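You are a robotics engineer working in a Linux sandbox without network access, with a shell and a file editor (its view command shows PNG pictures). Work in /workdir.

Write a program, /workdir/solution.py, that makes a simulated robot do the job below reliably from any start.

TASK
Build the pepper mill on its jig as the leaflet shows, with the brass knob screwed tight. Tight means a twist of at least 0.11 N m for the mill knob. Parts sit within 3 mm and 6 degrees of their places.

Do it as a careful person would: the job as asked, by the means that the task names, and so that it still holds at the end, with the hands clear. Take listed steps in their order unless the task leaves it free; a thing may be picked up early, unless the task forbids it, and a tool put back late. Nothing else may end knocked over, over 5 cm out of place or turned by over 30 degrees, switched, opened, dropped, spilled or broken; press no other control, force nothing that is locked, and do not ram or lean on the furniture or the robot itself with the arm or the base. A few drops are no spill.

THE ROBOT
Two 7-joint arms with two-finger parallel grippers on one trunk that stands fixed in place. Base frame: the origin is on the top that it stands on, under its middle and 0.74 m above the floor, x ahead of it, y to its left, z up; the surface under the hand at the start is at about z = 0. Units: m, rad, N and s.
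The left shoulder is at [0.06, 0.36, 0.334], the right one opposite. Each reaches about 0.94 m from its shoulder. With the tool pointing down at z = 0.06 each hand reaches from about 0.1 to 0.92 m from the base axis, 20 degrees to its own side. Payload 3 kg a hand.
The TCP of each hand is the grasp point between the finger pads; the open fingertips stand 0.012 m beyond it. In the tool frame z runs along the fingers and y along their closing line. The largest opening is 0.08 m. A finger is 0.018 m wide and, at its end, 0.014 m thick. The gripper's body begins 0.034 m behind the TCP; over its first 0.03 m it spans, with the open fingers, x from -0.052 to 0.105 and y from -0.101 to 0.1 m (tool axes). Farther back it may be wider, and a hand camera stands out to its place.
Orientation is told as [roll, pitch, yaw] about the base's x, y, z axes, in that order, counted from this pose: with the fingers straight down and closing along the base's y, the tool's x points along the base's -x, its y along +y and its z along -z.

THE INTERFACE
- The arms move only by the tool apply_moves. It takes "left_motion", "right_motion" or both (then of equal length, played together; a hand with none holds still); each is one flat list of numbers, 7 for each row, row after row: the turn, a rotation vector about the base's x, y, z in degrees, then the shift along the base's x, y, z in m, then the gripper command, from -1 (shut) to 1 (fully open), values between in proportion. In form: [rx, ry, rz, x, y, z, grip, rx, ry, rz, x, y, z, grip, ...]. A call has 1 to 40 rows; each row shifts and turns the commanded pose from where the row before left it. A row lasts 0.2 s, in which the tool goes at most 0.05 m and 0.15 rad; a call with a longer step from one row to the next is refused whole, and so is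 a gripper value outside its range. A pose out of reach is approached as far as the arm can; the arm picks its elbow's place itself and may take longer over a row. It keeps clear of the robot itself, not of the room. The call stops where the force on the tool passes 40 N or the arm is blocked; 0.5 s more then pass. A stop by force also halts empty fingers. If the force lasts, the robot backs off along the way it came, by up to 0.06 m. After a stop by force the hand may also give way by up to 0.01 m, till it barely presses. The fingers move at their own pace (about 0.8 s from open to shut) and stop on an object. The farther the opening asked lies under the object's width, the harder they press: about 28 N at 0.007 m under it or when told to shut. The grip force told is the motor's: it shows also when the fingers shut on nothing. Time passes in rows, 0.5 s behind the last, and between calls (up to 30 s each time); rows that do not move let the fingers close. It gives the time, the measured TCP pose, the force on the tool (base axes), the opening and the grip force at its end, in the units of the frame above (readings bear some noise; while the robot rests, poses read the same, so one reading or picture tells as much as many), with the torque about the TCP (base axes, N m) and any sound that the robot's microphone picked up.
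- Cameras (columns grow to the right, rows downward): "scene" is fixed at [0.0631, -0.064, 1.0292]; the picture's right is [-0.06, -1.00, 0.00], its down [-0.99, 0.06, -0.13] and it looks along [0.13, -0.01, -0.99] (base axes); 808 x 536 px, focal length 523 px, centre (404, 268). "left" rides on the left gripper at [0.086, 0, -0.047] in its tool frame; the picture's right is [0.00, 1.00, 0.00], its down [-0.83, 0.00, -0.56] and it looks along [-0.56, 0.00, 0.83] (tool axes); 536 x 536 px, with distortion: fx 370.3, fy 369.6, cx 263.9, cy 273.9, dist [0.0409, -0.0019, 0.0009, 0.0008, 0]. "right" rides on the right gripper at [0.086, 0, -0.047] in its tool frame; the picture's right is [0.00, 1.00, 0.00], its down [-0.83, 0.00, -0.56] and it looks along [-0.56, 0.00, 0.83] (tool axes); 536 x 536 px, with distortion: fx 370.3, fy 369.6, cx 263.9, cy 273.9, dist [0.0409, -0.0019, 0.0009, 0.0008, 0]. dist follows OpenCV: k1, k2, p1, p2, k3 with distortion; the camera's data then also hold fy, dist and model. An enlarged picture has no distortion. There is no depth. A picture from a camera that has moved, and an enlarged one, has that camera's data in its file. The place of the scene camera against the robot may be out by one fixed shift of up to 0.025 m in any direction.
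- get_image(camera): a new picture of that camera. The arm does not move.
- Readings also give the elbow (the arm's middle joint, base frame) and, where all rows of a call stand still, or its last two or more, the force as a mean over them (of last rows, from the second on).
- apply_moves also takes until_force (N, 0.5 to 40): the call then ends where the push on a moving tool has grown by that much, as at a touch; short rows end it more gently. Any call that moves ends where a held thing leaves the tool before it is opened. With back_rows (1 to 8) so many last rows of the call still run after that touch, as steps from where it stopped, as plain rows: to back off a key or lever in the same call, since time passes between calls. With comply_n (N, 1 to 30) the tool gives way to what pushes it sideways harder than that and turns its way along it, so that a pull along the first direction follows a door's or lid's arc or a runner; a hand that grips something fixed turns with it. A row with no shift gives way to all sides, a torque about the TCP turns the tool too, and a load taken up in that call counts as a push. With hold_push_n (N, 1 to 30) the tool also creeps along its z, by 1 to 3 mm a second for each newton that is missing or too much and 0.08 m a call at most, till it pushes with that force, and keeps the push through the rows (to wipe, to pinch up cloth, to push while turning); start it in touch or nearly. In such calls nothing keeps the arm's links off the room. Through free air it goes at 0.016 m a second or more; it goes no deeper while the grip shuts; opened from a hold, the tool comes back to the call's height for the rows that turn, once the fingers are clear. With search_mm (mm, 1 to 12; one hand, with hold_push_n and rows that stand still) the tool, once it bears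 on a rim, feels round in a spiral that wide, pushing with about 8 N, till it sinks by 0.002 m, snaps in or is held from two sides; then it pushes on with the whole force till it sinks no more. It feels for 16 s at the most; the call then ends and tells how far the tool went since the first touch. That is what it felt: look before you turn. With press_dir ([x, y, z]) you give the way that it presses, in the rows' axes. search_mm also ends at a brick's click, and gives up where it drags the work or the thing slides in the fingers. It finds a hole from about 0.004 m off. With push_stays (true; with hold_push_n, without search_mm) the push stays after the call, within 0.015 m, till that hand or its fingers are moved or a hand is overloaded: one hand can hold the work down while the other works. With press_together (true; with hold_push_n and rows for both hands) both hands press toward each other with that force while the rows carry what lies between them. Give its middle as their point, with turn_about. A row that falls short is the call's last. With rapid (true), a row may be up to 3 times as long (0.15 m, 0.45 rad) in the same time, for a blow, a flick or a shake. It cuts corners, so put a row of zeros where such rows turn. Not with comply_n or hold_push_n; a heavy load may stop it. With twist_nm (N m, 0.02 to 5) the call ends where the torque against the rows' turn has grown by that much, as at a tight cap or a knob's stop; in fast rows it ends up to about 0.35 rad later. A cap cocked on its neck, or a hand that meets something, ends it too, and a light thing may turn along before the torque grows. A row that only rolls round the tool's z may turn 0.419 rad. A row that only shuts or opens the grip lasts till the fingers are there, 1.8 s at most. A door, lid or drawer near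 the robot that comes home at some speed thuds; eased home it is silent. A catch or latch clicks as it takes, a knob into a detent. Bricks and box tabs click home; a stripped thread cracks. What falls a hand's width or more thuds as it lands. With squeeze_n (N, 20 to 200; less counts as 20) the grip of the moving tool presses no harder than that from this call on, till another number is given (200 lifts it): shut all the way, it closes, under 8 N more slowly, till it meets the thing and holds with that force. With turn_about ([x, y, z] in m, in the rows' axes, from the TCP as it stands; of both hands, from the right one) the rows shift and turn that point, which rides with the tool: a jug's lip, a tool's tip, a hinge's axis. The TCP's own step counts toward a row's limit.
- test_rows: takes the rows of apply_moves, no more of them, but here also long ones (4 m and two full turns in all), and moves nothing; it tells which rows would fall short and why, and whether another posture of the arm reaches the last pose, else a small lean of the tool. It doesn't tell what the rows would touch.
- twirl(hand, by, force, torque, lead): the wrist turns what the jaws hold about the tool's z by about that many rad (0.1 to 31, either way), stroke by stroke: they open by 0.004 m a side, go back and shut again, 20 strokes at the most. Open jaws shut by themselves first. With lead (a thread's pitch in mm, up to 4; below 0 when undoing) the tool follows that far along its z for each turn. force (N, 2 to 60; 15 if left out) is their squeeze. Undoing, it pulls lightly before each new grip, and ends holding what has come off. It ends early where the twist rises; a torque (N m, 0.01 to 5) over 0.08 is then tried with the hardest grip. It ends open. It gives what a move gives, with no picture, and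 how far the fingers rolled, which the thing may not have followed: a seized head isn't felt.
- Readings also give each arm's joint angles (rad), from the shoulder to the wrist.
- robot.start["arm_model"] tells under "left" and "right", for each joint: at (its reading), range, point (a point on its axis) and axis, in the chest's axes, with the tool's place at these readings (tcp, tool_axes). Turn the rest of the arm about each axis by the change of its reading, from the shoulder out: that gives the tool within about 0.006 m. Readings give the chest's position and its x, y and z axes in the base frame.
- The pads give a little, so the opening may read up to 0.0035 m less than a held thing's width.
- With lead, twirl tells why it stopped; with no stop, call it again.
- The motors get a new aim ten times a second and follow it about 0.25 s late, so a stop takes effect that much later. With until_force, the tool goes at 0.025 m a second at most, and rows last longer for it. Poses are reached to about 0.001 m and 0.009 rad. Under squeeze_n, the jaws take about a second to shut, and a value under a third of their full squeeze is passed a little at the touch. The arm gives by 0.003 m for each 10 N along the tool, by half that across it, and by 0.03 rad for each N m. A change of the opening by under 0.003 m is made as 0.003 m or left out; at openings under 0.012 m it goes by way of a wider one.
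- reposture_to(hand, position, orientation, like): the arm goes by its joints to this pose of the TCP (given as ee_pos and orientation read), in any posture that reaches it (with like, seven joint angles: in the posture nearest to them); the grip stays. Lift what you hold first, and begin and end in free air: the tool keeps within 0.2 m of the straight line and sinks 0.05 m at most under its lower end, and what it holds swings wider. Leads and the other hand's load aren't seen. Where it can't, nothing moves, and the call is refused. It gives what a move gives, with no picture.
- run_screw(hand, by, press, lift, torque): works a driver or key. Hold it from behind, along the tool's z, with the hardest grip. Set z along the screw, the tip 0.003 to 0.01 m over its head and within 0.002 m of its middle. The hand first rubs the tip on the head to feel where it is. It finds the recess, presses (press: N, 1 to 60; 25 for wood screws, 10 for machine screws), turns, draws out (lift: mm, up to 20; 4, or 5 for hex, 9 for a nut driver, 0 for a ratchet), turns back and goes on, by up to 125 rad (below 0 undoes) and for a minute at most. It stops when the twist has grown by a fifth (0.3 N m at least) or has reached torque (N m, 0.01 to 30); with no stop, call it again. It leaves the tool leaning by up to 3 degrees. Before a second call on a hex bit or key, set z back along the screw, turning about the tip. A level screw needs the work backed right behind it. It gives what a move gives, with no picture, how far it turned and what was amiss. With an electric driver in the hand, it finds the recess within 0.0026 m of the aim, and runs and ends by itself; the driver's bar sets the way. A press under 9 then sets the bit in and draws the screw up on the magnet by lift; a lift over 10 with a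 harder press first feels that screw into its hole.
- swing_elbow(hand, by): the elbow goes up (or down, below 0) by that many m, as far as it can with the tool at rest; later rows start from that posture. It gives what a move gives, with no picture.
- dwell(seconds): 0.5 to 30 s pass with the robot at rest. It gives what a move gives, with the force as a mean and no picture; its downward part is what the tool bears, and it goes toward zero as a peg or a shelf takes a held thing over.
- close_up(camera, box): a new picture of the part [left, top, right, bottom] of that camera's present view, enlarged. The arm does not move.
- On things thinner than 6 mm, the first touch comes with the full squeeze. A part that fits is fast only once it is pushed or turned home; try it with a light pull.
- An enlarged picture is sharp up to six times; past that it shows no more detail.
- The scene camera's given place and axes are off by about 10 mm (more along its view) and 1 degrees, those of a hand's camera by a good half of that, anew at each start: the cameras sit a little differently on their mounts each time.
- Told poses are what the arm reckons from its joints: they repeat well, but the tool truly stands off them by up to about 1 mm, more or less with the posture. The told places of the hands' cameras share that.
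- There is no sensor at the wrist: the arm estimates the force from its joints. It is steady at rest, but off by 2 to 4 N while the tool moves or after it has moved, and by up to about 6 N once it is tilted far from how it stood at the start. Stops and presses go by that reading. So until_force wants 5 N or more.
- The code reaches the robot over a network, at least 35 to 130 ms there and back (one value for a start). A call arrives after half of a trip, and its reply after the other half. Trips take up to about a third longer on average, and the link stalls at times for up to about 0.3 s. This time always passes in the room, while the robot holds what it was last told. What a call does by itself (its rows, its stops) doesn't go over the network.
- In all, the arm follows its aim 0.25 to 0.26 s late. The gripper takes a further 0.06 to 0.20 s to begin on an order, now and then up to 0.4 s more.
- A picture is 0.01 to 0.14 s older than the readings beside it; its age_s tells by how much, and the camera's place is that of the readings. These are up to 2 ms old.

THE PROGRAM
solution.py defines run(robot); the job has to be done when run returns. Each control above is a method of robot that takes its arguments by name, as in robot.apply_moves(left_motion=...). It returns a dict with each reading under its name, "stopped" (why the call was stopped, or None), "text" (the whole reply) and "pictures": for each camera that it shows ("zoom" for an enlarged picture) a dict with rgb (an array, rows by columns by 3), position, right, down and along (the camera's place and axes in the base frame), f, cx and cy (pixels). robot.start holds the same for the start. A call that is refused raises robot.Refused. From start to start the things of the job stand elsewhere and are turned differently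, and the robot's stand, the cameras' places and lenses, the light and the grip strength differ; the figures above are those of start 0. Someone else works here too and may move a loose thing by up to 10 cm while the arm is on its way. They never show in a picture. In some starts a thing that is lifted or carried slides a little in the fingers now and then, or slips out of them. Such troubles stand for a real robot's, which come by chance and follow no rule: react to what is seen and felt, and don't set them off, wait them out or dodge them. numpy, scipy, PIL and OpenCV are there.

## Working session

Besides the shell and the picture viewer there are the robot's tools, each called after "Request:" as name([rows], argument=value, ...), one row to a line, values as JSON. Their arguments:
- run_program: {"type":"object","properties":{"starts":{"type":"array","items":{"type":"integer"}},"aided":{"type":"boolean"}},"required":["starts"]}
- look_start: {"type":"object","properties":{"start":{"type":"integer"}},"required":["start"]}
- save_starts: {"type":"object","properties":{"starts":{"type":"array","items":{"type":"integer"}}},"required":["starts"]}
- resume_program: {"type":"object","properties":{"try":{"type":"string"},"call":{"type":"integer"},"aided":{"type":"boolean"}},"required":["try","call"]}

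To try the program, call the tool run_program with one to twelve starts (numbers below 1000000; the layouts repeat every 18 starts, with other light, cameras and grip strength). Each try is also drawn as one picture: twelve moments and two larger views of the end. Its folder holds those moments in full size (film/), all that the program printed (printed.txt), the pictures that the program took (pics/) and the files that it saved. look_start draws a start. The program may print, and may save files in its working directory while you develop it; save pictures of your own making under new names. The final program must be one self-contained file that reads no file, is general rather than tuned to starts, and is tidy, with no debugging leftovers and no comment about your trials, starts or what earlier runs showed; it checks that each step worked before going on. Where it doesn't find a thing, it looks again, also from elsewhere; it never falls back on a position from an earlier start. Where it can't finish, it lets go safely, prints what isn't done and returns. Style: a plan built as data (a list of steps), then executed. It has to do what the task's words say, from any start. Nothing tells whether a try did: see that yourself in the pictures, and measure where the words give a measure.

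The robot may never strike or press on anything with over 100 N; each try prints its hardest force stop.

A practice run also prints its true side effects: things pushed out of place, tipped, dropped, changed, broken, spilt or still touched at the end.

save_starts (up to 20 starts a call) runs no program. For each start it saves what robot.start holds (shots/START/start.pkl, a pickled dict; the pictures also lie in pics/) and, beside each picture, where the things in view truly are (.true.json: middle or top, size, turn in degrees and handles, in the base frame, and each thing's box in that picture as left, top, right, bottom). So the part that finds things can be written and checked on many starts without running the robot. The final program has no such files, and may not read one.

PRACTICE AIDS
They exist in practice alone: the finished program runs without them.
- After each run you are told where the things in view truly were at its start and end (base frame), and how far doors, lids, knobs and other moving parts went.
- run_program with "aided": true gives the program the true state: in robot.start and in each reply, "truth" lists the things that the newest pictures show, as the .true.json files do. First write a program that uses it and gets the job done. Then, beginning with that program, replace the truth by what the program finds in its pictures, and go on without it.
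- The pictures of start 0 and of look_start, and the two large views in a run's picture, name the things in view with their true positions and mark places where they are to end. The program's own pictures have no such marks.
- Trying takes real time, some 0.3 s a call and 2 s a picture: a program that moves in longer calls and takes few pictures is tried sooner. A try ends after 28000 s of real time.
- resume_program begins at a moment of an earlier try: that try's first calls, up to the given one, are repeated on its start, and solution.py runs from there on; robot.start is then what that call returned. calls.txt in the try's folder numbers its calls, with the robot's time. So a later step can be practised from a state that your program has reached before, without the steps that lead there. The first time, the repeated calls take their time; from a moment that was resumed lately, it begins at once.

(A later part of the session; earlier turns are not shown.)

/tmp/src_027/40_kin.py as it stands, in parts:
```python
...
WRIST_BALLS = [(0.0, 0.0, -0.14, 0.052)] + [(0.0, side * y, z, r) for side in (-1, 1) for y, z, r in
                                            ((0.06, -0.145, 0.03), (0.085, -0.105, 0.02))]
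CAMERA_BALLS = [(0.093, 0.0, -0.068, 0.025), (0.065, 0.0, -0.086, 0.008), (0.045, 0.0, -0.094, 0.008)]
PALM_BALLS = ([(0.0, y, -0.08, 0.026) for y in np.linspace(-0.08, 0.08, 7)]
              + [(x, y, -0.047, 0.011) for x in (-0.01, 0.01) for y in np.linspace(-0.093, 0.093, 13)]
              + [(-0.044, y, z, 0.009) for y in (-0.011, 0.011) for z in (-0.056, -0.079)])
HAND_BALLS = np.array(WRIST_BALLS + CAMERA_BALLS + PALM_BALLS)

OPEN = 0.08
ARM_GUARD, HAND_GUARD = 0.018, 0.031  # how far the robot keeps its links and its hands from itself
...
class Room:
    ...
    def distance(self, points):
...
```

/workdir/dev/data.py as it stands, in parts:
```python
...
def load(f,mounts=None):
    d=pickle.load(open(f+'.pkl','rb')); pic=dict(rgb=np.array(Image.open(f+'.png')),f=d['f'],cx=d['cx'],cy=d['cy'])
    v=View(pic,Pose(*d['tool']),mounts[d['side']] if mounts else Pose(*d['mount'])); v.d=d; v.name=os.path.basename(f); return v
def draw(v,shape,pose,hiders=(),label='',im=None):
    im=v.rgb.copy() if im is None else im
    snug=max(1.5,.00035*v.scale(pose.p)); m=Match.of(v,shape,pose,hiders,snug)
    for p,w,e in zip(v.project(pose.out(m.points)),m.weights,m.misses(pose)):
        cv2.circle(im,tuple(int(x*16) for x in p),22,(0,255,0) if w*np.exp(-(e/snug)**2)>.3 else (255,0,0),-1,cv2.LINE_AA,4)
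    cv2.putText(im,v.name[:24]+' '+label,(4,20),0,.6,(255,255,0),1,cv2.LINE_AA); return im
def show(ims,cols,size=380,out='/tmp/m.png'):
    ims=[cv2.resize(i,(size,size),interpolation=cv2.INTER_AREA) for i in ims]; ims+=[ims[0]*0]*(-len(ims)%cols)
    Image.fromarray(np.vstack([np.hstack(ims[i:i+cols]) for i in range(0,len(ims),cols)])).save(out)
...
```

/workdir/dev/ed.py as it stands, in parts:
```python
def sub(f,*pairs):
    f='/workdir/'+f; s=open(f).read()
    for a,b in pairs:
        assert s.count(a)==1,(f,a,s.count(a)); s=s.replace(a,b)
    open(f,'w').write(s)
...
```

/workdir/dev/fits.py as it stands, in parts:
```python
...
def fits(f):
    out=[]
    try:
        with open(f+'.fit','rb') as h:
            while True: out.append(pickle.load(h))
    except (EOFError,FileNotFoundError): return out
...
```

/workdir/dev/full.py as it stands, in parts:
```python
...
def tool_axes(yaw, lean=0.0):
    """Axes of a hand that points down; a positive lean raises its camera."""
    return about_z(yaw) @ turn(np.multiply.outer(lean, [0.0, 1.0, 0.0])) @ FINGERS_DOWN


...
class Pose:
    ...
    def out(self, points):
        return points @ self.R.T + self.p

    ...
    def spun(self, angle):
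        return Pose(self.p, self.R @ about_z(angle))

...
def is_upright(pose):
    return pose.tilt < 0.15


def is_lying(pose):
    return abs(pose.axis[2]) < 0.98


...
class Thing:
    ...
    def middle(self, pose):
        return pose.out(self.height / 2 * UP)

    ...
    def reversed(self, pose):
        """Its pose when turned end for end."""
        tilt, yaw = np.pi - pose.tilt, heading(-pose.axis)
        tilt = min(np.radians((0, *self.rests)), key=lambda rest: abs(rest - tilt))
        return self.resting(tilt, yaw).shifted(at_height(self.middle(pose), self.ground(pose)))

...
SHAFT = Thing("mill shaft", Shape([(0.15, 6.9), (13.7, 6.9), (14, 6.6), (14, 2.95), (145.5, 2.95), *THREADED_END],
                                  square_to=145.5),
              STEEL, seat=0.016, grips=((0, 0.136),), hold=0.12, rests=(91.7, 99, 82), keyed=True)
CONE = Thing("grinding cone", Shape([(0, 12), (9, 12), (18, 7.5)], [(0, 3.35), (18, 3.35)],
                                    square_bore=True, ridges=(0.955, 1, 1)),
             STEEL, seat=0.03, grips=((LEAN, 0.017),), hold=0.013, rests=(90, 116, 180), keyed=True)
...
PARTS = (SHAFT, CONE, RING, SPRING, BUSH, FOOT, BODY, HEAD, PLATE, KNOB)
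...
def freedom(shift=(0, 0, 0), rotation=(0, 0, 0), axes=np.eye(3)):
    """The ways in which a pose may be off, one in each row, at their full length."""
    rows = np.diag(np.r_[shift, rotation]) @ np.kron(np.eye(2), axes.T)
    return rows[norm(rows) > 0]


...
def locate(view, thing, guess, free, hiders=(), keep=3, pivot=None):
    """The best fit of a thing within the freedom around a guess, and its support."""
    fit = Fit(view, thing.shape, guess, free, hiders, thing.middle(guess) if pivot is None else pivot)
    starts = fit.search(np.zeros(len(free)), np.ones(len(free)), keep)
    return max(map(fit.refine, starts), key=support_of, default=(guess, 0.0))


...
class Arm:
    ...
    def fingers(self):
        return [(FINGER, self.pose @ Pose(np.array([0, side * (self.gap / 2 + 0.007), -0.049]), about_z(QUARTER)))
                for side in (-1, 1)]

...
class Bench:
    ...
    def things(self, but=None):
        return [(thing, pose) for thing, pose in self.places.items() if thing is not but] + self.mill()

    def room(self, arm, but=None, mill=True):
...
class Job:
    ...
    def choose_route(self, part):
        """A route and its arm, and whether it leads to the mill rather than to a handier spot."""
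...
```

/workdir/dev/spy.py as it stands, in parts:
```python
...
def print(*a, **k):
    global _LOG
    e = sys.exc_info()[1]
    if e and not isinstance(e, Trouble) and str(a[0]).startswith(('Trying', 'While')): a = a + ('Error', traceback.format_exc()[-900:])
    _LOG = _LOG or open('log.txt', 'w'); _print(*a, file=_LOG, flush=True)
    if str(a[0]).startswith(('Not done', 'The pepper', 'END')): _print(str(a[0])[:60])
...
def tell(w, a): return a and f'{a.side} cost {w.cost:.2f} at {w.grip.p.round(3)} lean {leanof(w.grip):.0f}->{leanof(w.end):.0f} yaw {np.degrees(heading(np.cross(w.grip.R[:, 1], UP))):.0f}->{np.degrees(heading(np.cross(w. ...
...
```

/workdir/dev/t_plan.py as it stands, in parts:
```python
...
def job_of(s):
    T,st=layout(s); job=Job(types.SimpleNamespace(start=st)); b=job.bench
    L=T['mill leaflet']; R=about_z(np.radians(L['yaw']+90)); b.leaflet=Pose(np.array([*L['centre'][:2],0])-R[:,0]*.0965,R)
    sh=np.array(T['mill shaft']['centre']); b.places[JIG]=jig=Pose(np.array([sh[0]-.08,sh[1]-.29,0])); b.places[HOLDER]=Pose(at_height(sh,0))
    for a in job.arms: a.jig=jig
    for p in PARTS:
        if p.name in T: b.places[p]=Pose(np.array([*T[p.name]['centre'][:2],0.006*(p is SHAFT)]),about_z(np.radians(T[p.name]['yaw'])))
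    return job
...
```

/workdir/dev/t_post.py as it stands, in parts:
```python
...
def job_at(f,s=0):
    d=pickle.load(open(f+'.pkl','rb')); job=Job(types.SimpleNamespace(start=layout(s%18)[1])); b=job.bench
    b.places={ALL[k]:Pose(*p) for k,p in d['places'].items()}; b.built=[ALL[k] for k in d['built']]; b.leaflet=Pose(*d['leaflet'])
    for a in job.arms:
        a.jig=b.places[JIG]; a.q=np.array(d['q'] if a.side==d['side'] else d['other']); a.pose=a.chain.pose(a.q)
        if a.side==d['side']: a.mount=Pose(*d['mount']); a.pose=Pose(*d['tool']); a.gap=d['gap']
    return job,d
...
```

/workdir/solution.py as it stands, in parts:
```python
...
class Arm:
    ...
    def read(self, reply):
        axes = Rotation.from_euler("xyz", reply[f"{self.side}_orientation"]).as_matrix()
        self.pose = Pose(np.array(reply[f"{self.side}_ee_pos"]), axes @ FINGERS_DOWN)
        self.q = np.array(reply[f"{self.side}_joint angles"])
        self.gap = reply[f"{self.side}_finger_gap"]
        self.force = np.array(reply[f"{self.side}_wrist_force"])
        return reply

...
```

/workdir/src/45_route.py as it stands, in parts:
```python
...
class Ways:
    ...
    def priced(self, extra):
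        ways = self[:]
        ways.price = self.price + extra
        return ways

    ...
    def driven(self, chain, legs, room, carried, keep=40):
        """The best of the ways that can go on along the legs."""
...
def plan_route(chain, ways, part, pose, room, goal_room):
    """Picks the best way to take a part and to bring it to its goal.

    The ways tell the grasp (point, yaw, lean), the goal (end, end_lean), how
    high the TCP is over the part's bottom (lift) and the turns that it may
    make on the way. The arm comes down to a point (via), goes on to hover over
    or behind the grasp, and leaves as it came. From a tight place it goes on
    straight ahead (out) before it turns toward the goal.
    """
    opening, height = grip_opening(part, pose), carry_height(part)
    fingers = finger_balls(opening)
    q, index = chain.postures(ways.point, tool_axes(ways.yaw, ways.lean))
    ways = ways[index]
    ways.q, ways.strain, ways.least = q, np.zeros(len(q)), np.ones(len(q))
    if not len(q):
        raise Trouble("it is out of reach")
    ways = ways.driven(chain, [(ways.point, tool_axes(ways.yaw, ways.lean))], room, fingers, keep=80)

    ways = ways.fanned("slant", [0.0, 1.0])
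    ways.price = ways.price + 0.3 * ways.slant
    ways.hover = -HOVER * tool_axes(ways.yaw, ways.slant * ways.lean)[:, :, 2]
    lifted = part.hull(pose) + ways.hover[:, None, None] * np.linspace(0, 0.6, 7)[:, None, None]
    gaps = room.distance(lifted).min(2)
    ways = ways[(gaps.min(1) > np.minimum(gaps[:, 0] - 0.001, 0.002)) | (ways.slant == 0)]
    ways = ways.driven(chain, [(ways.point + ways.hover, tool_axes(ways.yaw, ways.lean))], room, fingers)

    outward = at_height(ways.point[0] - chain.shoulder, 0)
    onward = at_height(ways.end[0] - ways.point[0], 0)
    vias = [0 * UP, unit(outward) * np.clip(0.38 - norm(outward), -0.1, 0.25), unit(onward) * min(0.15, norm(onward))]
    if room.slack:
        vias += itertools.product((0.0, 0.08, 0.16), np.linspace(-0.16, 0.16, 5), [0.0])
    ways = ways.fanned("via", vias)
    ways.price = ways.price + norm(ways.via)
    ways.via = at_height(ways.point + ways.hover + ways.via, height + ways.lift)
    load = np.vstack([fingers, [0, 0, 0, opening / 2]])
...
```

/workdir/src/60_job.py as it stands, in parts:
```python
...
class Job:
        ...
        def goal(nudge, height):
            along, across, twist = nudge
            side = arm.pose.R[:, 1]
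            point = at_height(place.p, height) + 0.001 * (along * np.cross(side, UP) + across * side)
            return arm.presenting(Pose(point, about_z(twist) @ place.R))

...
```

```bash
cd /workdir; sed -n 1470,1920p solution.py
```

```text
          (0, 0, 0.14), (0, 0, -0.14), (3, 0, 0), (-3, 0, 0))

DETOUR_PRICE = 2.5  # what it costs to set a part down on the way

KNOB_TORQUE, KNOB_PITCH, KNOB_RUN = 0.16, 0.8, 0.005  # N m, mm, and how far it screws down


class Job:
    """The steps of the job."""

    def __init__(self, robot):
        self.robot, self.bench = robot, Bench(robot)
        self.arms = self.bench.arms
        self.stale, self.just_surveyed = True, False
        self.tried = defaultdict(list)  # for a part and an arm: the grips tried, and the price of another try

    # ---- looking

    def look_over_table(self, things, needed, depth=0.0):
        """Finds the leaflet and the things anew; looks from further places for those that are needed."""
        bench = self.bench
        for arm in sorted(self.arms, key=lambda arm: arm.outward * arm.pose.p[1]):
            arm.station(*OVERVIEW, mirrored=True)
        views = [arm.look() for arm in self.arms]
        leaflet, contrast = find_leaflet(views)
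        if contrast < 0.4:
            raise Trouble("the leaflet is not to be seen")
        bench.leaflet = leaflet
        for thing in things:
            bench.places.pop(thing, None)
        for arm, view in zip(self.arms, views):
            bench.scan(arm, view, bench.table, things, depth)
        for arm, lookout in itertools.product(self.arms, LOOKOUTS):
            if bench.missing(needed):
                arm.other.park()
                arm.station(*lookout, mirrored=True)
                view = arm.look()
                bench.scan(arm, view, bench.table, things, depth)
                if bench.fallen.intersection(needed):
                    bench.scan(arm, view, bench.board, bench.missing(needed))

    def find_fixtures(self, things, depth):
        self.look_over_table(things, things, depth)
        for thing in self.bench.missing(things):
            raise Trouble(f"the {thing.name} is not to be seen")

    def find_parts(self, needed=PARTS):
        self.look_over_table([part for part in PARTS if part not in self.bench.built], needed)
        self.stale, self.just_surveyed = False, True

    def go_over_jig(self, arm):
        jig = self.bench.places[JIG]
        arm.other.park()
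        arm.station(at_height(jig.p, TOP_HEIGHT), heading(jig.p - arm.chain.shoulder) / 2, 0.0)
        arm.trail = [arm.pose]

    def face(self, arm, point, change, lean, distance):
        """Goes from over the jig to a stand that faces a point; tells whether there was room for that."""
        axes = about_z(change) @ arm.trail[0].R @ turn([0.0, lean, 0.0])
        goal = Pose(point - axes @ (arm.mount.p + distance * arm.mount.axis), axes)
        free = arm.clearance([goal, arm.trail[0]], self.bench.room(arm)) > 0.01
        if free:
            arm.move(goal)
        return free

    def calibrate(self, side):
        """Finds how a camera truly sits on its hand, from views of the jig."""
        arm, jig, matches = self.arms[side], self.bench.places[JIG], []
        jig = Pose(at_height(jig.p, 0), jig.R)
        self.go_over_jig(arm)
        for stand in (None, *CALIBRATION_STANDS):
            boss = jig.out(BOSS_HEIGHT * UP)
            if stand and not self.face(arm, boss, *stand):
                continue
            view = arm.look(boss, 0.035 if stand else 0.08)
            pose, support = locate(view, JIG, jig, freedom((0.03, 0.03, 0.025), (0, 0, 0.05)), keep=5)
            if support > 0.45:
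                matches.append(Match.of(view, JIG.shape, pose, (), 3))
                arm.mount, jig = adjust_mount(matches, jig, arm.told_mount)
        arm.retreat()
        views = [match.view for match in matches]
        for _ in range(2):
            for view in views:
                view.camera = view.tool @ arm.mount
            fits = [locate(view, JIG, jig, freedom((0.002, 0.002, 0.003), (0, 0, 0.02)), keep=1) for view in views]
            matches = [Match.of(view, JIG.shape, pose, (), 3) for view, (pose, _) in zip(views, fits)]
            arm.mount, jig = adjust_mount(matches, jig, arm.told_mount)
        if sum(support > 0.45 and norm((pose.p - jig.p)[:2]) < 0.0018 for pose, support in fits) < 4:
            arm.mount = arm.told_mount
            raise Trouble(f"the {arm.side} camera's views of the jig don't agree")
        arm.jig = self.bench.places[JIG] = Pose(at_height(jig.p, 0), jig.R)

    def check_surroundings(self, arm, point):
        if not self.just_surveyed and self.bench.sight(arm.look(), self.bench.table, 30).has_stray(point, 0.2):
            raise Trouble("something on the table has been moved")

    def find_below(self, arm, part):
        """Measures a part exactly from the hand that hovers over it; a fallen one may be reversed, or lean."""
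        guess, hiders = self.bench.places[part], self.bench.things(but=part) + arm.fingers()
        view = arm.look(part.middle(guess), 0.55 * part.size + 0.008)
        sway = 0.03 * (part is SHAFT and is_upright(guess))
        free = freedom((0.007, 0.007, 0), (sway, sway, 0.3 if is_lying(guess) else 0.15 * part.keyed))
        guesses = [guess, part.reversed(guess)] if part in self.bench.fallen and part.has_ends else [guess]
        spins = (0.0,) if is_lying(guess) else part.spins
        fits = [max((locate(view, part, each.spun(spin), free, hiders) for spin in spins), key=support_of)
                for each in guesses]
        pose, support = likeliest(view, part, fits, hiders)
        least = 0.27
        if support < least and part in self.bench.fallen:
            least, leaning = 0.45, freedom((0.008, 0.008, 0.008), (0.7, 0.7, 0))
            pose, support = max((locate(view, part, each.raised(0.008), leaning, hiders) for each in guesses),
                                key=support_of)
        if support < least:
            raise Trouble(f"the {part.name} is no longer where it was")
        self.bench.places[part] = pose
        return pose

    def find_in_hand(self, arm):
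        """Measures how the held part sits in the fingers: as it was taken, slid down, or askew."""
        part, guess = arm.holding, arm.pose @ arm.held
        if part is SHAFT:
            view = arm.look(guess.out(0.01 * UP), 0.022)
        else:
            view = arm.look(part.middle(guess), 0.55 * part.size + 0.006)
        across = arm.pose.R[:, 1]
        axes = np.c_[np.cross(across, UP), across, UP]
        tilt, spin = 0.001 / max(norm(arm.held.p), 0.03), 0.04 * part.keyed
        slips = [freedom((0.001, 0.001, slide), (tilt / 2, tilt, spin), axes) for slide in (0.001, 0.012)]
        slips += [freedom((0.005, 0.001, 0.012), (tilt, times * tilt, 3 * spin), axes) for times in (6, 18)]
        pose, support = locate_nearest(view, part, guess, slips[:1 if part is SPRING else None],
                                       arm.fingers(), arm.pose.p)
        if support < 0.22:
            raise Trouble(f"the {part.name} is not to be seen in the fingers")
        arm.held = arm.pose.inverse() @ pose

    def find_entry(self, arm, part):
        """Where a part has to go in: the jig's socket, or the shaft's tip."""
        hiders = [(part, arm.pose @ arm.held)]
        if part is SHAFT:
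            view = arm.look(arm.jig.out(BOSS_HEIGHT * UP), 0.028)
            entry, support = locate(view, JIG, arm.jig, freedom((0.003, 0.003, 0)), hiders)
        else:
            view, seat = arm.look(arm.jig.out((TIP_HEIGHT - 0.007) * UP), 0.018), self.bench.seat(SHAFT, arm.jig)
            sways = [freedom((0.001, 0.001, 0), (sway, sway, 0.05)) for sway in (0.02, 0.06)]
            hiders += self.bench.mill(arm.jig)[1:]
            shaft, support = locate_nearest(view, SHAFT, seat, sways, hiders, seat.p)
            entry = Pose(shaft.out((SHAFT.height - 0.005) * UP))
        if support < 0.35:
            raise Trouble(f"the place for the {part.name} is not to be seen")
        return Pose(at_height(entry.p, 0), arm.jig.R)

    def inspect(self, arm, part, run=0.0):
        """Looks at a part's seat from two sides, and up to a run over it; gives the part's pose if it is there."""
        seat = self.bench.seat(part, arm.jig).raised(run / 2)
        point = seat.out((part.height - 0.01 if part is SHAFT else part.height / 2) * UP)
        reach, play = (0.02, 0.008) if part is SHAFT else (0.55 * part.size + 0.006, 0.005)
        hiders = [(JIG, arm.jig), *(pair for pair in self.bench.mill(arm.jig) if pair[0] is not part)]
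        rays, offsets = [], []
        self.go_over_jig(arm)
        for stand in INSPECTION_STANDS:
            if offsets or not self.face(arm, point, *stand):
                continue
            view = arm.look(point, reach)
            pose, support = locate(view, part, seat, freedom((play, play, 0), (0, 0, 0.1 * part.keyed)), hiders)
            if support > 0.3:
                rays.append((view.camera.p - point, unit(point + pose.p - seat.p - view.camera.p)))
                offsets = [offset for offset, apart in (crossing(ray, rays[-1]) for ray in rays[:-1])
                           if apart < 0.002 and norm(offset[:2]) < play - 0.002 and abs(offset[2]) < 0.0028 + run / 2]
        arm.retreat()
        return seat.shifted(offsets[0]) if offsets else None

    # ---- handling

    def best_route(self, part, choices, to_mill, slack=0.0):
        """The best route and its arm, from pairs of an arm and its ways; a grasp is rather not tried twice."""
        routes, pose = [], self.bench.places[part]
        for arm, ways in choices:
            for grip, price in self.tried[part, arm]:
                ways = ways.priced(price * ways.resemble(grip))
            rooms = replace(self.bench.room(arm, part), slack=slack), self.bench.room(arm, part, mill=not to_mill)
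            with suppress(Trouble):
                routes.append((plan_route(arm.chain, ways, part, pose, *rooms), arm))
        return min(routes, key=lambda found: found[0].cost, default=(None, None))

    def best_detour(self, part, tight):
        choices = [(arm, ways_to_spot(part, self.bench.places[part], spot, heading(spot - arm.chain.shoulder), tight))
                   for arm in self.arms for spot in self.bench.free_spots(arm)]
        return self.best_route(part, choices, to_mill=False, slack=0.008 * tight)

    def choose_route(self, part):
        """A route and its arm, and whether it leads to the mill rather than to a handier spot."""
        pose = self.bench.places[part]
        choices = [(arm, ways_to_mill(part, pose, arm.jig)) for arm in self.arms if is_upright(pose)]
        direct = self.best_route(part, choices, to_mill=True)
        if direct[0] and direct[0].cost < DETOUR_PRICE:
            return *direct, True
        detour = self.best_detour(part, tight=False)
        if direct[0] and (not detour[0] or direct[0].cost < detour[0].cost + DETOUR_PRICE):
            return *direct, True
        detour = detour if detour[0] else self.best_detour(part, tight=True)
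        if not detour[0]:
            raise Trouble(f"neither hand can get at the {part.name}")
        return *detour, False

    def take(self, arm, part, route):
        """Grips a part and lifts it to the route's via point; tells whether the route has proved fit for that."""
        before = self.bench.places[part]
        self.tried[part, arm].append((route.grip, 0.7))
        arm.other.park()
        arm.travel(route.top)
        self.check_surroundings(arm, route.grip.p)
        arm.opening = opening = grip_opening(part, before)
        clearance = arm.clearance(route.poses[:3], self.bench.room(arm, part))
        if clearance < -0.008 or not arm.can_reach(route.poses):
            self.tried[part, arm].append((route.grip, 20.0))
            return False
        arm.wary = clearance < 0
        arm.advance(route.via)
        arm.advance(route.hover)
        pose = self.find_below(arm, part)
        self.check_surroundings(arm, route.grip.p)
        if pose.axis @ before.axis < 0.93:
            arm.retreat()
            arm.rise()
            return False
        spin = wrap(pose.yaw - before.yaw, QUARTER) if part is SHAFT else 0.0
        if is_lying(pose):
            spin = heading(pose.axis) - heading(before.axis)
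        on_axis = before.into(route.grip.p) * UP
        grip = Pose(route.grip.p + at_height(pose.out(on_axis) - before.out(on_axis), 0), about_z(spin) @ route.grip.R)
        hover = grip.shifted(route.hover.p - route.grip.p)
        arm.move(hover)
        arm.trail.append(hover)
        arm.approach(grip)
        arm.origin, arm.held = (hover, pose), arm.pose.inverse() @ pose
        arm.held.p[1] -= arm.held.out(on_axis)[1]
        arm.set_opening(0.0)
        if not 0.003 < arm.gap < opening - 0.008:
            arm.set_opening(opening)
            raise Trouble(f"the fingers missed the {part.name}")
        arm.holding = part
        del self.bench.places[part]
        if not arm.feel(hover, pace=0.005, force=15):
            arm.wary = True
            arm.feel(grip)
            arm.let_go()
            raise Trouble(f"the {part.name} is caught on something")
        arm.trail.pop()
        arm.retreat(depth=1, pace=0.03)
        return True

    def set_aside(self, arm, part, route):
        """Sets the held part down on a free spot, turning it toward upright on the way."""
        self.bench.fallen.add(part)
        self.stale = True
        for goal in (route.out, route.aside, route.over):
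            arm.advance(goal)
        arm.set_down(route.end)
        arm.rise()

    def bring(self, part):
        """Brings a part to the mill, by way of a free spot where it has fallen or is hard to get at.

        Gives the arm that did so, or nothing where the part isn't on the table.
        """
        for _ in range(8):
            if self.stale or self.bench.missing([part]):
                self.find_parts([part])
            if self.bench.missing([part]):
                return None
            route, arm, to_mill = self.choose_route(part)
            if not self.take(arm, part, route):
                continue
            if to_mill:
                self.thread(arm, part, route)
                return arm
            self.set_aside(arm, part, route)
        raise Trouble(f"the {part.name} can't be brought to a handy place")

    def lower(self, arm, place, depth, enough):
        """Lowers the held part at a place, trying around it till its bottom is low enough."""
        def goal(nudge, height):
            along, across, twist = nudge
            side = arm.pose.R[:, 1]
            point = at_height(place.p, height) + 0.001 * (along * np.cross(side, UP) + across * side)
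            return arm.presenting(Pose(point, about_z(twist) @ place.R))

        def bottom():
            return (arm.pose @ arm.held).p[2]

        for attempt, nudge in enumerate(NUDGES):
            if attempt == 1 and bottom() > enough:
                self.find_in_hand(arm)
            if bottom() < enough:
                return
            if attempt:
                arm.move(arm.pose.raised(0.004), pace=0.004)
                arm.move(goal(nudge, bottom()), pace=0.004)
            arm.feel(goal(nudge, depth), pace=0.003)
        if bottom() > enough:
            raise Trouble(f"the {arm.holding.name} doesn't go on")

    def thread(self, arm, part, route):
        """Brings the held part over the mill and down to its seat, or as near as the hand can follow."""
        arm.advance(route.aside)
        self.find_in_hand(arm)
        entry = self.find_entry(arm, part)
        if (arm.pose @ arm.held).tilt > 0.3:
            raise Trouble(f"the {part.name} is askew in the fingers")
        start = arm.presenting(entry.raised(carry_height(part)))
        if start.p[2] > arm.pose.p[2] + 0.002:
            arm.advance(Pose(at_height(arm.pose.p, start.p[2]), arm.pose.R))
        arm.advance(start, pace=0.02)
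        arm.trail.append(arm.pose)
        if part is SHAFT:
            self.lower(arm, entry, part.seat - 0.001, part.seat + 0.003)
        elif part is KNOB:
            self.lower(arm, entry, part.seat + KNOB_RUN - 0.002, TIP_HEIGHT - 0.004)
        else:
            end = max(part.seat - 0.001, route.end.p[2] + carry_height(part) - start.p[2])
            if end < SHOULDER_HEIGHT - 0.01:
                self.lower(arm, entry, SHOULDER_HEIGHT - 0.008, SHOULDER_HEIGHT - 0.004)
                entry = arm.jig.shifted(np.clip((entry.p - arm.jig.p) / 2, -0.001, 0.001))
            self.lower(arm, entry, end, end + 0.0035)
        arm.let_go()
        arm.retreat(len(arm.trail) - 1, pace=0.025)
        arm.rise()

    def put_back(self, arm):
        """Returns the held part to where it stood."""
        hover, place = arm.origin
        grip = place @ arm.held.inverse()
        arm.retreat(depth=1, pace=0.02)
        arm.advance(hover)
        if arm.holding is SHAFT and is_upright(place):
            arm.advance(grip.raised(0.025), pace=0.02)
            with suppress(Trouble):
                self.lower(arm, place, place.p[2] - 0.001, place.p[2] + 0.003)
            arm.let_go()
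        else:
            arm.set_down(grip)

    # ---- the steps

    def raise_hands(self):
        for arm in self.arms:
            arm.rise()
            arm.move(Pose(np.minimum(arm.pose.p, [0.45, 1.0, 1.0]), arm.pose.R))
        self.clear_hands()

    def clear_hands(self):
        for arm in sorted(self.arms, key=lambda arm: -arm.pose.p[2]):
            arm.park()

    def fit(self, part):
        """Takes a part from the table, fits it to the mill and checks that it sits there."""
        bench = self.bench
        arm = self.bring(part)
        bench.places[part] = bench.seat(part)
        inspectors = (arm, arm.other) if arm else self.arms
        if not any(self.inspect(each, part, KNOB_RUN * (part is KNOB)) for each in inspectors):
            raise Trouble(f"the {part.name} is neither in its seat nor on the table")
        del bench.places[part]
        bench.built.append(part)
        self.just_surveyed = False

    def tighten(self):
        """Turns the knob till its twist has risen to the torque that holds it tight."""
        arm = min(self.arms, key=lambda arm: norm(arm.pose.p - arm.jig.p))
        knob = self.inspect(arm, KNOB, KNOB_RUN)
        if not knob:
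            raise Trouble("the knob is not to be seen on the shaft")
        grip = Pose(knob.out(KNOB.grips[0][1] * UP), arm.pose.R)
        arm.opening = grip_opening(KNOB, knob)
        arm.move(grip.raised(0.04))
        arm.approach(grip)
        for _ in range(6):
            reply = arm.read(self.robot.twirl(hand=arm.side, by=31, force=15, torque=KNOB_TORQUE, lead=KNOB_PITCH))
            if "rose to the torque" in (reply["stopped"] or ""):
                break
        else:
            raise Trouble("the knob doesn't get tight")
        arm.rise()
        if not self.inspect(arm, KNOB):
            raise Trouble("the knob is not down on the plate")

    def recover(self):
        """Takes the hands back the way they came, or else straight up, and leaves nothing in them."""
        self.stale = True
        for arm in self.arms:
            for retrace in (True, True, False):
                try:
                    if arm.holding and retrace:
                        self.put_back(arm)
                    elif arm.holding:
                        arm.put_down()
                    if retrace:
                        arm.retreat(pace=0.025)
                    arm.rise()
                    break
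                except Exception as trouble:
                    print(f"While drawing back: {trouble}.")


# ---------------------------------------------------------------- the plan

@dataclass(frozen=True)
class Step:
    words: str
    action: str
    arguments: tuple = ()
    attempts: int = 3


PLAN = [
    Step("raise the hands", "raise_hands"),
    Step("find the jig", "find_fixtures", ((JIG, HOLDER), 0.025)),
    Step("calibrate the left camera", "calibrate", (0,)),
    Step("calibrate the right camera", "calibrate", (1,)),
    Step("find the shaft's holder", "find_fixtures", ((HOLDER,), 0.0)),
    Step("find the parts", "find_parts"),
    *(Step(f"fit the {part.name}", "fit", (part,), attempts=8) for part in PARTS),
    Step("screw the knob tight", "tighten"),
    Step("take the hands clear", "clear_hands"),
]


def carry_out(job, step):
    """Tries a step till it has worked; tells whether it has."""
    for _ in range(step.attempts):
        try:
            getattr(job, step.action)(*step.arguments)
            return True
        except Exception as trouble:
            print(f"Trying to {step.words}: {trouble}.")
            job.bench.fallen.update(part for part in step.arguments if part in PARTS)
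            job.recover()
    return False


def run(robot):
    job = Job(robot)
    for index, step in enumerate(PLAN):
        if not carry_out(job, step):
            with suppress(Exception):
                job.clear_hands()
            print("Not done: " + "; ".join(left.words for left in PLAN[index:]) + ".")
            return
    print("The pepper mill is built, and its knob is tight.")
```

```bash
cd /workdir; cat dev/build.sh; for f in src/*.py; do echo "== $f"; head -3 $f | cat -A | cut -c1-80; echo ...; tail -3 $f | cat -A | cut -c1-80; done; python3 -m pyflakes solution.py 2>&1 | head; python3 -m pycodestyle --max-line-length=120 solution.py 2>&1 | head
```

```text
#!/bin/bash
cd /workdir
cat src/[0-9]*.py > dev/full.py
if [ -n "$1" ]; then cat dev/full.py "$@" > solution.py; else cp dev/full.py solution.py; fi
python3 -m py_compile solution.py
== src/10_head.py
"""Builds the pepper mill on its jig, in the order of the leaflet.$
$
The hand cameras are calibrated on the jig and find the parts by fitting their$
...
    return abs(pose.axis[2]) < 0.98$
$
$
== src/20_parts.py
# -------------------------------------------------------------- the things$
$
LEAN = np.radians(42)$
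...
FINGER = Thing("finger", Shape([(0, 7), (60, 7)], square_to=60, stretch=1.3), DA
$
$
== src/30_view.py
# ---------------------------------------------------------------- pictures$
$
def camera_pose(picture):$
...
        return np.concatenate(seen + [x / ([0.01] * 3 + [0.015] * 3 + [0.1, 0.1,
$
    return poses(least_squares(misses, np.zeros(10), loss="soft_l1", x_scale="ja
== src/40_kin.py
# ------------------------------------------------- the robot and its room$
$
# Balls that cover the right arm: link, place from the shoulder with all joints$
...
                least = np.minimum(least, np.where(lost, -1.0, self.clearance(q,
                strain = np.maximum(strain, self.strain(q))$
        return q, least, strain$
== src/42_find.py
$
$
# ---------------------------------------------------------- finding things$
...
                    likeness = max(sight.likeness(thing, pose), support * faint)
                    best = max(best, (support + likeness, thing, pose), key=lamb
    return best$
== src/45_route.py
$
$
# ------------------------------------------------------------------ routes$
...
    taking = [Pose(p, tool_axes(way.yaw, way.lean)) for p in (way.via, way.point
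    bringing = [Pose(p, tool_axes(way.end_yaw, way.end_lean)) for p in (stood_ba
    return Route(way.cost, way.top_q, *taking, *bringing)$
== src/50_arm.py
$
$
# ----------------------------------------------------------------- the arm$
...
            box = [int(round(v)) for v in (*(middle - half), *(middle + half))]$
        picture = self.robot.close_up(camera=self.side, box=box)["pictures"]["zo
        return View(picture, camera_pose(picture) @ self.told_mount.inverse(), s
== src/55_bench.py
$
$
# --------------------------------------------------------------- the table$
...
            found.append(spots[merit.argmax()])$
            merit[norm(spots - found[-1]) < 0.1] = -1$
        return found$
== src/60_job.py
$
$
# ----------------------------------------------------------------- the job$
...
                    break$
                except Exception as trouble:$
                    print(f"While drawing back: {trouble}.")$
== src/70_plan.py
$
$
# ---------------------------------------------------------------- the plan$
...
            print("Not done: " + "; ".join(left.words for left in PLAN[index:]) 
            return$
    print("The pepper mill is built, and its knob is tight.")$
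python3.13: No module named pyflakes
python3.13: No module named pycodestyle
```

```bash
cd /workdir; python3 - <<'E'
import glob
for f in sorted(glob.glob('src/[0-9]*.py')):
    s=open(f).read().strip('\n')+'\n'
    if not f.endswith('70_plan.py'): s+='\n\n'
    open(f,'w').write(s)
E
dev/build.sh; python3 - <<'E'
import ast,re
s=open('/workdir/solution.py').read()
print('long',[i+1 for i,l in enumerate(s.split('\n')) if len(l)>120], 'triple blank', '\n\n\n\n' in s)
t=ast.parse(s)
names=set()
for n in ast.walk(t):
    if isinstance(n,(ast.FunctionDef,ast.ClassDef)): names.add(n.name)
for n in t.body:
    if isinstance(n,ast.Assign):
        for x in ast.walk(n.targets[0]):
            if isinstance(x,ast.Name): names.add(x.id)
    if isinstance(n,(ast.Import,ast.ImportFrom)):
        for a in n.names: names.add(a.asname or a.name)
for n in sorted(names):
    if len(re.findall(r'\b'+n+r'\b',s))<2: print('unused',n)
E
ls runs/027_start145 | grep -i find_below | head -20; cat dev/fits.py | head -40
```

```text
long [] triple blank False
unused __getitem__
unused __len__
unused __matmul__
v0076_find_below.fit
v0076_find_below.pkl
v0076_find_below.png
v0110_find_below.fit
v0110_find_below.pkl
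v0110_find_below.png
v0152_find_below.fit
v0152_find_below.pkl
v0152_find_below.png
v0195_find_below.fit
v0195_find_below.pkl
v0195_find_below.png
v0227_find_below.fit
v0227_find_below.pkl
v0227_find_below.png
v0254_find_below.fit
v0254_find_below.pkl
v0254_find_below.png
v0293_find_below.fit
v0293_find_below.pkl
from data import *
ALL={t.name:t for t in (*PARTS,JIG,HOLDER,ROD)}
def fits(f):
    out=[]
    try:
        with open(f+'.fit','rb') as h:
            while True: out.append(pickle.load(h))
    except (EOFError,FileNotFoundError): return out
if __name__=='__main__':
    ims=[]
    for a in sys.argv[3:]:
        run,n=a.split(':'); f=glob.glob(f'/workdir/runs/{run}/v{int(n):04d}_*.pkl')[0][:-4]; v=load(f); F=fits(f)
        if not F: ims.append(v.rgb); continue
        name,p,R,s,*_=max(F,key=lambda x:x[3]); ims.append(draw(v,ALL[name].shape,Pose(p,R),label=f'{s:.2f}'))
    show(ims,int(sys.argv[1]),int(sys.argv[2]))
```

```bash
cd /workdir/dev; python3 fits.py 2 500 027_start145:227 027_start145:254; python3 - <<'E'
from fits import *
for n in (227,254):
    f=glob.glob(f'/workdir/runs/027_start145/v{n:04d}_*.pkl')[0][:-4]
    for x in fits(f): print(n,x[0],x[1].round(4),x[2][:,2].round(2),round(x[3],2))
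E
```

```text
227 grinding cone [0.169 0.24  0.   ] [0. 0. 1.] 0.18
227 grinding cone [0.17 0.24 0.  ] [0. 0. 1.] 0.17
227 grinding cone [ 0.169  0.24  -0.   ] [0. 0. 1.] 0.19
227 grinding cone [0.169 0.24  0.   ] [0. 0. 1.] 0.19
227 grinding cone [0.17 0.24 0.  ] [0. 0. 1.] 0.17
227 grinding cone [0.17 0.24 0.  ] [0. 0. 1.] 0.17
254 grinding cone [ 0.173  0.244 -0.   ] [0. 0. 1.] 0.63
254 grinding cone [ 0.173  0.244 -0.   ] [0. 0. 1.] 0.54
254 grinding cone [ 0.173  0.244 -0.   ] [0. 0. 1.] 0.54
254 grinding cone [ 0.173  0.244 -0.   ] [0. 0. 1.] 0.54
254 grinding cone [ 0.173  0.244 -0.   ] [0. 0. 1.] 0.54
254 grinding cone [0.173 0.244 0.   ] [0. 0. 1.] 0.54
254 grinding cone [0.178 0.237 0.018] [-0.  0. -1.] 0.42
254 grinding cone [0.178 0.237 0.018] [-0. -0. -1.] 0.45
254 grinding cone [0.178 0.237 0.018] [-0.  0. -1.] 0.46
254 grinding cone [0.178 0.238 0.018] [-0.  0. -1.] 0.39
254 grinding cone [0.178 0.237 0.018] [-0. -0. -1.] 0.46
254 grinding cone [0.178 0.237 0.018] [-0.  0. -1.] 0.44
```

View /tmp/m.png

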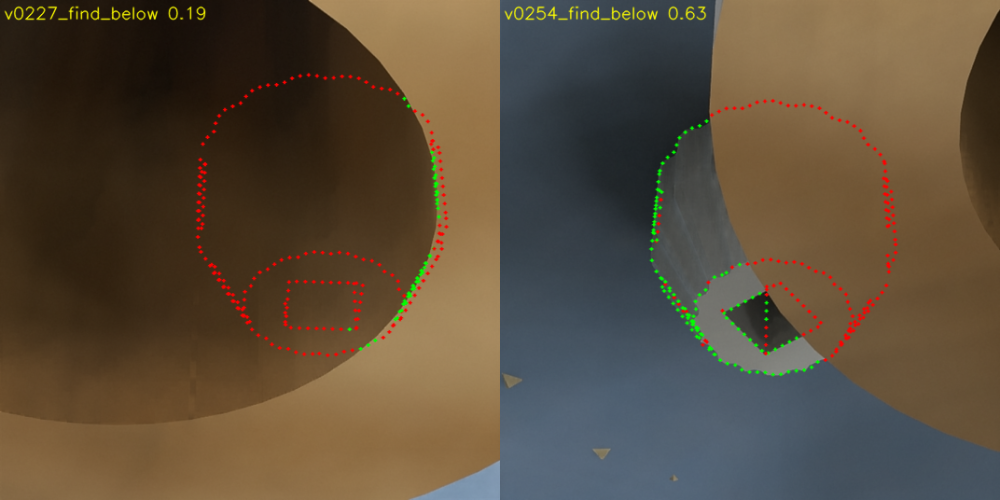

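```bash
cd /workdir/dev; cat data.py | head -40; cat t_post.py | head -60; grep -n "no longer" ../runs/027_start143/printed.txt; ls ../runs/027_start143/*find_below.pkl | head -8
```

```text
import glob,pickle,os,sys,time
sys.path.insert(0,'/workdir/dev')
from full import *
from PIL import Image
np.set_printoptions(precision=3,suppress=True,linewidth=200)
def files(run,pat): return sorted(f[:-4] for f in glob.glob(f'/workdir/runs/{run}/v*_{pat}.pkl'))
def load(f,mounts=None):
    d=pickle.load(open(f+'.pkl','rb')); pic=dict(rgb=np.array(Image.open(f+'.png')),f=d['f'],cx=d['cx'],cy=d['cy'])
    v=View(pic,Pose(*d['tool']),mounts[d['side']] if mounts else Pose(*d['mount'])); v.d=d; v.name=os.path.basename(f); return v
def draw(v,shape,pose,hiders=(),label='',im=None):
    im=v.rgb.copy() if im is None else im
    snug=max(1.5,.00035*v.scale(pose.p)); m=Match.of(v,shape,pose,hiders,snug)
    for p,w,e in zip(v.project(pose.out(m.points)),m.weights,m.misses(pose)):
        cv2.circle(im,tuple(int(x*16) for x in p),22,(0,255,0) if w*np.exp(-(e/snug)**2)>.3 else (255,0,0),-1,cv2.LINE_AA,4)
    cv2.putText(im,v.name[:24]+' '+label,(4,20),0,.6,(255,255,0),1,cv2.LINE_AA); return im
def show(ims,cols,size=380,out='/tmp/m.png'):
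    ims=[cv2.resize(i,(size,size),interpolation=cv2.INTER_AREA) for i in ims]; ims+=[ims[0]*0]*(-len(ims)%cols)
    Image.fromarray(np.vstack([np.hstack(ims[i:i+cols]) for i in range(0,len(ims),cols)])).save(out)
def tpose(t): return Pose(np.array([*t['centre'][:2],t['foot_top_z'][0]]),about_z(np.radians(t['yaw'])))
BY={p.name.replace(' ','-'):p for p in PARTS}
def mounts(run): return {k:Pose(*v) for k,v in pickle.load(open(f'/workdir/runs/{run}/cal.pk','rb')).items()}
def first_truth(run):
    T={}
    for f in files(run,'*'):
        for k,t in pickle.load(open(f+'.pkl','rb'))['truth'].items(): T.setdefault(k,t)
    return T
from t_plan import *
ALL={t.name:t for t in (*PARTS,JIG,HOLDER)}
def job_at(f,s=0):
    d=pickle.load(open(f+'.pkl','rb')); job=Job(types.SimpleNamespace(start=layout(s%18)[1])); b=job.bench
    b.places={ALL[k]:Pose(*p) for k,p in d['places'].items()}; b.built=[ALL[k] for k in d['built']]; b.leaflet=Pose(*d['leaflet'])
    for a in job.arms:
        a.jig=b.places[JIG]; a.q=np.array(d['q'] if a.side==d['side'] else d['other']); a.pose=a.chain.pose(a.q)
        if a.side==d['side']: a.mount=Pose(*d['mount']); a.pose=Pose(*d['tool']); a.gap=d['gap']
    return job,d
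if __name__=='__main__':
  for s,p in((24,FOOT),(25,BODY)):
    f=[f for f in files(f'014_start{s}','check_surroundings') if p.name in pickle.load(open(f+'.pkl','rb'))['places'] and len(pickle.load(open(f+'.pkl','rb'))['built'])==PARTS.index(p)][0]
    job,d=job_at(f,s); b=job.bench
    w,a=job.best_route(p,[(arm,ways_to_mill(p,b.places[p],arm.jig)) for arm in job.arms],True)
    print(tell(w,a),'\n top',w.top_q,'\n got',d['q'],'\n via',w.via_q,w.via,w.point)
    q=a.q[None]; R=tool_axes(w.yaw,w.lean)[None]
    for pt in(w.via,w.point+w.hover,w.point):
        q,l,st=a.chain.follow(q,[(pt[None],R)],b.room(a,p),finger_balls(grip_opening(p))); print('    ',q[0],l,st)
../runs/027_start143/v0076_find_below.pkl
../runs/027_start143/v0127_find_below.pkl
../runs/027_start143/v0173_find_below.pkl
../runs/027_start143/v0218_find_below.pkl
../runs/027_start143/v0285_find_below.pkl
../runs/027_start143/v0344_find_below.pkl
../runs/027_start143/v0401_find_below.pkl
../runs/027_start143/v0457_find_below.pkl
```

```bash
cd /workdir/dev; cat > t_z.py <<'E'
from t_post import *
ims=[]
for n in (76,127,173,218,285,344):
    f=f'/workdir/runs/027_start143/v{n:04d}_find_below'
    job,d=job_at(f,143); b=job.bench; arm=[a for a in job.arms if a.side==d['side']][0]
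    if SHAFT not in b.places: continue
    v=load(f); g=b.places[SHAFT]; t=d['truth'].get('mill-shaft')
    print(n,g.p,g.axis,t and t['centre'])
    if not is_upright(g): continue
    hid=b.things(but=SHAFT)+arm.fingers()
    for play,sway in ((.007,.03),(.025,.03),(.025,0.0)):
        t0=time.time(); fr=freedom((play,play,0),(sway,sway,.15))
        p,s=max((locate(v,SHAFT,g.spun(sp),fr,hid) for sp in SHAFT.spins),key=support_of)
        print('   ',play,sway,p.p,round(s,2),round(time.time()-t0,1))
    ims.append(draw(v,SHAFT.shape,p))
show(ims,3,330)
E
python3 t_z.py
```

```text
76 [0.37  0.261 0.006] [0. 0. 1.] None
    0.007 0.03 [0.37  0.26  0.006] 0.56 2.8
    0.025 0.03 [0.37  0.26  0.006] 0.56 3.7
    0.025 0.0 [0.37  0.261 0.006] 0.55 1.5
127 [0.371 0.274 0.007] [-0.254 -0.967 -0.03 ] None
173 [ 0.439 -0.375  0.027] [ 0.913 -0.378 -0.156] None
218 [ 0.312 -0.455  0.007] [ 0.887 -0.461 -0.03 ] None
285 [ 0.412 -0.238  0.   ] [0. 0. 1.] None
    0.007 0.03 [ 0.405 -0.23   0.   ] 0.2 2.7
    0.025 0.03 [ 0.399 -0.217  0.   ] 0.66 4.1
    0.025 0.0 [ 0.4   -0.217  0.   ] 0.63 1.7
344 [ 0.412 -0.237  0.   ] [0. 0. 1.] None
    0.007 0.03 [ 0.405 -0.229  0.   ] 0.11 2.7
    0.025 0.03 [ 0.401 -0.217  0.   ] 0.61 3.2
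    0.025 0.0 [ 0.4   -0.217  0.   ] 0.56 1.5
```

```bash
cd /workdir; cat > /tmp/e.py <<'E'
import sys; sys.path.insert(0,'/workdir/dev')
from ed import sub
sub('src/60_job.py',
("""        sway = 0.03 * (part is SHAFT and is_upright(guess))
        free = freedom((0.007, 0.007, 0), (sway, sway, 0.3 if is_lying(guess) else 0.15 * part.keyed))
        guesses = [guess, part.reversed(guess)] if part in self.bench.fallen and part.has_ends else [guess]
""","""        fallen, tall = part in self.bench.fallen, part is SHAFT and is_upright(guess)
        play, sway = 0.025 if fallen and tall else 0.007, 0.03 * tall
        free = freedom((play, play, 0), (sway, sway, 0.3 if is_lying(guess) else 0.15 * part.keyed))
        guesses = [guess, part.reversed(guess)] if fallen and part.has_ends else [guess]
"""),
("        if support < least and part in self.bench.fallen:\n","        if support < least and fallen:\n"))
sub('src/45_route.py',
("""    ways = ways.driven(chain, [(ways.point + ways.hover, tool_axes(ways.yaw, ways.lean))], room, fingers)

""","""    eyes = ways.point + ways.hover + tool_axes(ways.yaw, ways.lean) @ CAMERA_PLACE
    sight_lines = np.linspace(part.middle(pose), eyes, 20, axis=1)[:, 3:]
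    ways = ways.priced(1.5 * (room.distance(sight_lines).min(1) < 0))
    ways = ways.driven(chain, [(ways.point + ways.hover, tool_axes(ways.yaw, ways.lean))], room, fingers)

"""),
("""    or behind the grasp, and leaves as it came. From a tight place it goes on
    straight ahead (out) before it turns toward the goal.
""","""    or behind the grasp, where its camera should see the part, and leaves as it
    came. From a tight place it goes on straight ahead (out) before it turns
    toward the goal.
"""))
sub('src/40_kin.py',
("""HAND_BALLS = np.array(WRIST_BALLS + CAMERA_BALLS + PALM_BALLS)
""","""HAND_BALLS = np.array(WRIST_BALLS + CAMERA_BALLS + PALM_BALLS)
CAMERA_PLACE = np.array([0.086, 0.0, -0.047])
"""))
E
python3 /tmp/e.py; dev/build.sh; cd dev; cat t_plan.py | head -50
```

```text
import sys,time,types
from data import *
from layouts import layout
def job_of(s):
    T,st=layout(s); job=Job(types.SimpleNamespace(start=st)); b=job.bench
    L=T['mill leaflet']; R=about_z(np.radians(L['yaw']+90)); b.leaflet=Pose(np.array([*L['centre'][:2],0])-R[:,0]*.0965,R)
    sh=np.array(T['mill shaft']['centre']); b.places[JIG]=jig=Pose(np.array([sh[0]-.08,sh[1]-.29,0])); b.places[HOLDER]=Pose(at_height(sh,0))
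    for a in job.arms: a.jig=jig
    for p in PARTS:
        if p.name in T: b.places[p]=Pose(np.array([*T[p.name]['centre'][:2],0.006*(p is SHAFT)]),about_z(np.radians(T[p.name]['yaw'])))
    return job
def tell(w,a): return a and f'{a.side} cost {w.cost:.2f} lean {np.degrees(np.arcsin(w.grip.R[2,0])):.0f}->{np.degrees(np.arcsin(w.end.R[2,0])):.0f} yaw {np.degrees(heading(np.cross(w.grip.R[:, 1], UP))):.0f} end {w.end.p}'
if __name__=='__main__':
  rng=np.random.default_rng(int(sys.argv[2]))
  for s in map(int,sys.argv[2:]):
    job=job_of(s); b=job.bench
    for p in PARTS:
        if p in b.places:
            t0=time.time(); pose=b.places[p]
            if float(sys.argv[1]) and p is not SHAFT:
                for _ in range(20):
                    a=rng.uniform(0,7); new=pose.shifted(float(sys.argv[1])*np.array([np.cos(a),np.sin(a),0]))
                    if b.room(job.arms[0],p).distance(new.p+.005*UP)>p.radius+.015 and abs(new.p[1])<.57: pose=b.places[p]=new; break
            w,a=job.best_route(p,[(arm,ways_to_mill(p,pose,arm.jig)) for arm in job.arms],True)
            if not a:
                w,a=job.best_route(p,[(arm,ways_to_spot(p,pose,x)) for arm in job.arms for x in b.free_spots(arm,p)],False); (not a or w.cost>1.8) and print(s,p.name,pose.p,'SHIFT',tell(w,a),f'{time.time()-t0:.0f}s',flush=True)
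                if a:
                    pose=b.places[p]=Pose(at_height(w.end,0)); w,a=job.best_route(p,[(arm,ways_to_mill(p,pose,arm.jig)) for arm in job.arms],True)
                    if not a or w.cost>.5: print('      then',tell(w,a))
            elif w.cost>2.5: print(s,p.name,pose.p,tell(w,a),f'{time.time()-t0:.0f}s',flush=True)
            del b.places[p]
        b.built.append(p)
```

```bash
cd /workdir/dev; cat > t_z.py <<'E'
from t_post import *
def blocked(b,a,p,w):
    eye=w.hover.out(CAMERA_PLACE); return b.room(a,p).distance(np.linspace(p.middle(b.places[p]),eye,20)[3:]).min()
job,d=job_at('/workdir/runs/027_start145/v0227_find_below',145); b=job.bench
w,a,tm=job.choose_route(CONE); print(tell(w,a),tm,blocked(b,a,CONE,w))
for s in map(int,sys.argv[1:]):
    job=job_of(s); b=job.bench; out=[]
    for p in PARTS:
        if p in b.places:
            w,a,tm=job.choose_route(p); out.append(f'{w.cost:.1f}{"" if tm else "D"}{"B" if blocked(b,a,p,w)<0 else ""}')
            del b.places[p]
        b.built.append(p)
    print(s,' '.join(out),flush=True)
E
(python3 t_z.py 0 1 2 3 4 5 6 7 8 > /tmp/a.txt 2>&1 &  python3 t_z.py 9 10 11 12 13 14 15 16 17 > /tmp/b.txt 2>&1; wait); cat /tmp/a.txt /tmp/b.txt
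```

```text
right cost 1.05 lean -20->-20 yaw 105 end [ 0.48  -0.339  0.017] False 0.04371844182535727
0 0.4 0.0 0.4D 0.6 0.0 0.0 1.0 0.6 0.4
1 0.3 1.2D 1.0 0.0 0.0 0.0 0.0 0.2 0.8
2 0.3 0.1 0.1 0.0 0.1 0.0 0.0 1.9 1.2D 0.6
3 0.3 0.1 0.0 0.2 0.5 0.0 0.0 0.4 0.0 0.6
4 0.3 0.1 0.9 0.1 0.0 0.0 0.0 0.1 0.1 0.9D
5 0.3 0.0 0.0 0.1 0.1 0.2 0.0 0.2 0.0 1.0
6 0.3 0.4D 2.3D 1.1 0.0 0.0 0.2 0.0 0.6D
7 0.4 0.2 0.0 0.8 0.1 0.0 0.0 0.4 0.0 0.5
8 0.3 0.1 0.0 1.6 0.1 0.0 0.0 0.0 0.2 0.1
right cost 1.05 lean -20->-20 yaw 105 end [ 0.48  -0.339  0.017] False 0.04371844182535727
9 0.4 0.2 0.2 0.1 0.4 0.0 0.0 0.0 0.1 0.8
10 0.1 0.3 0.1 0.1 0.0 0.3 0.0 0.1 2.4D
11 0.3 0.0 0.2 0.1 0.0 0.0 0.0 0.0 0.2 0.3
12 0.9 1.2 0.9 1.4D 0.7 0.1 0.0 0.9 2.1 2.0D
13 0.3 0.5D 0.1 1.1 0.5 0.0 0.0 0.0 0.0 0.2
14 0.4 0.8 0.0 1.0 0.0 0.0 0.0 2.1D 0.2 0.6D
15 0.3 0.0 0.0 0.2 0.0 0.1 0.0 0.0 0.4 0.1
16 0.4 0.1 0.1 1.2D 0.7 0.4 0.0 0.4 1.4 0.4
17 0.3 2.6D 0.1 0.0 0.4D 0.0 0.0 0.5 0.1 0.7
```

```bash
cd /workdir; dev/build.sh; cmp solution.py dev/full.py && echo clean; grep -n -i "truth\|pickle\|open(" solution.py; cp -r src /tmp/src_028
```

```text
clean
```

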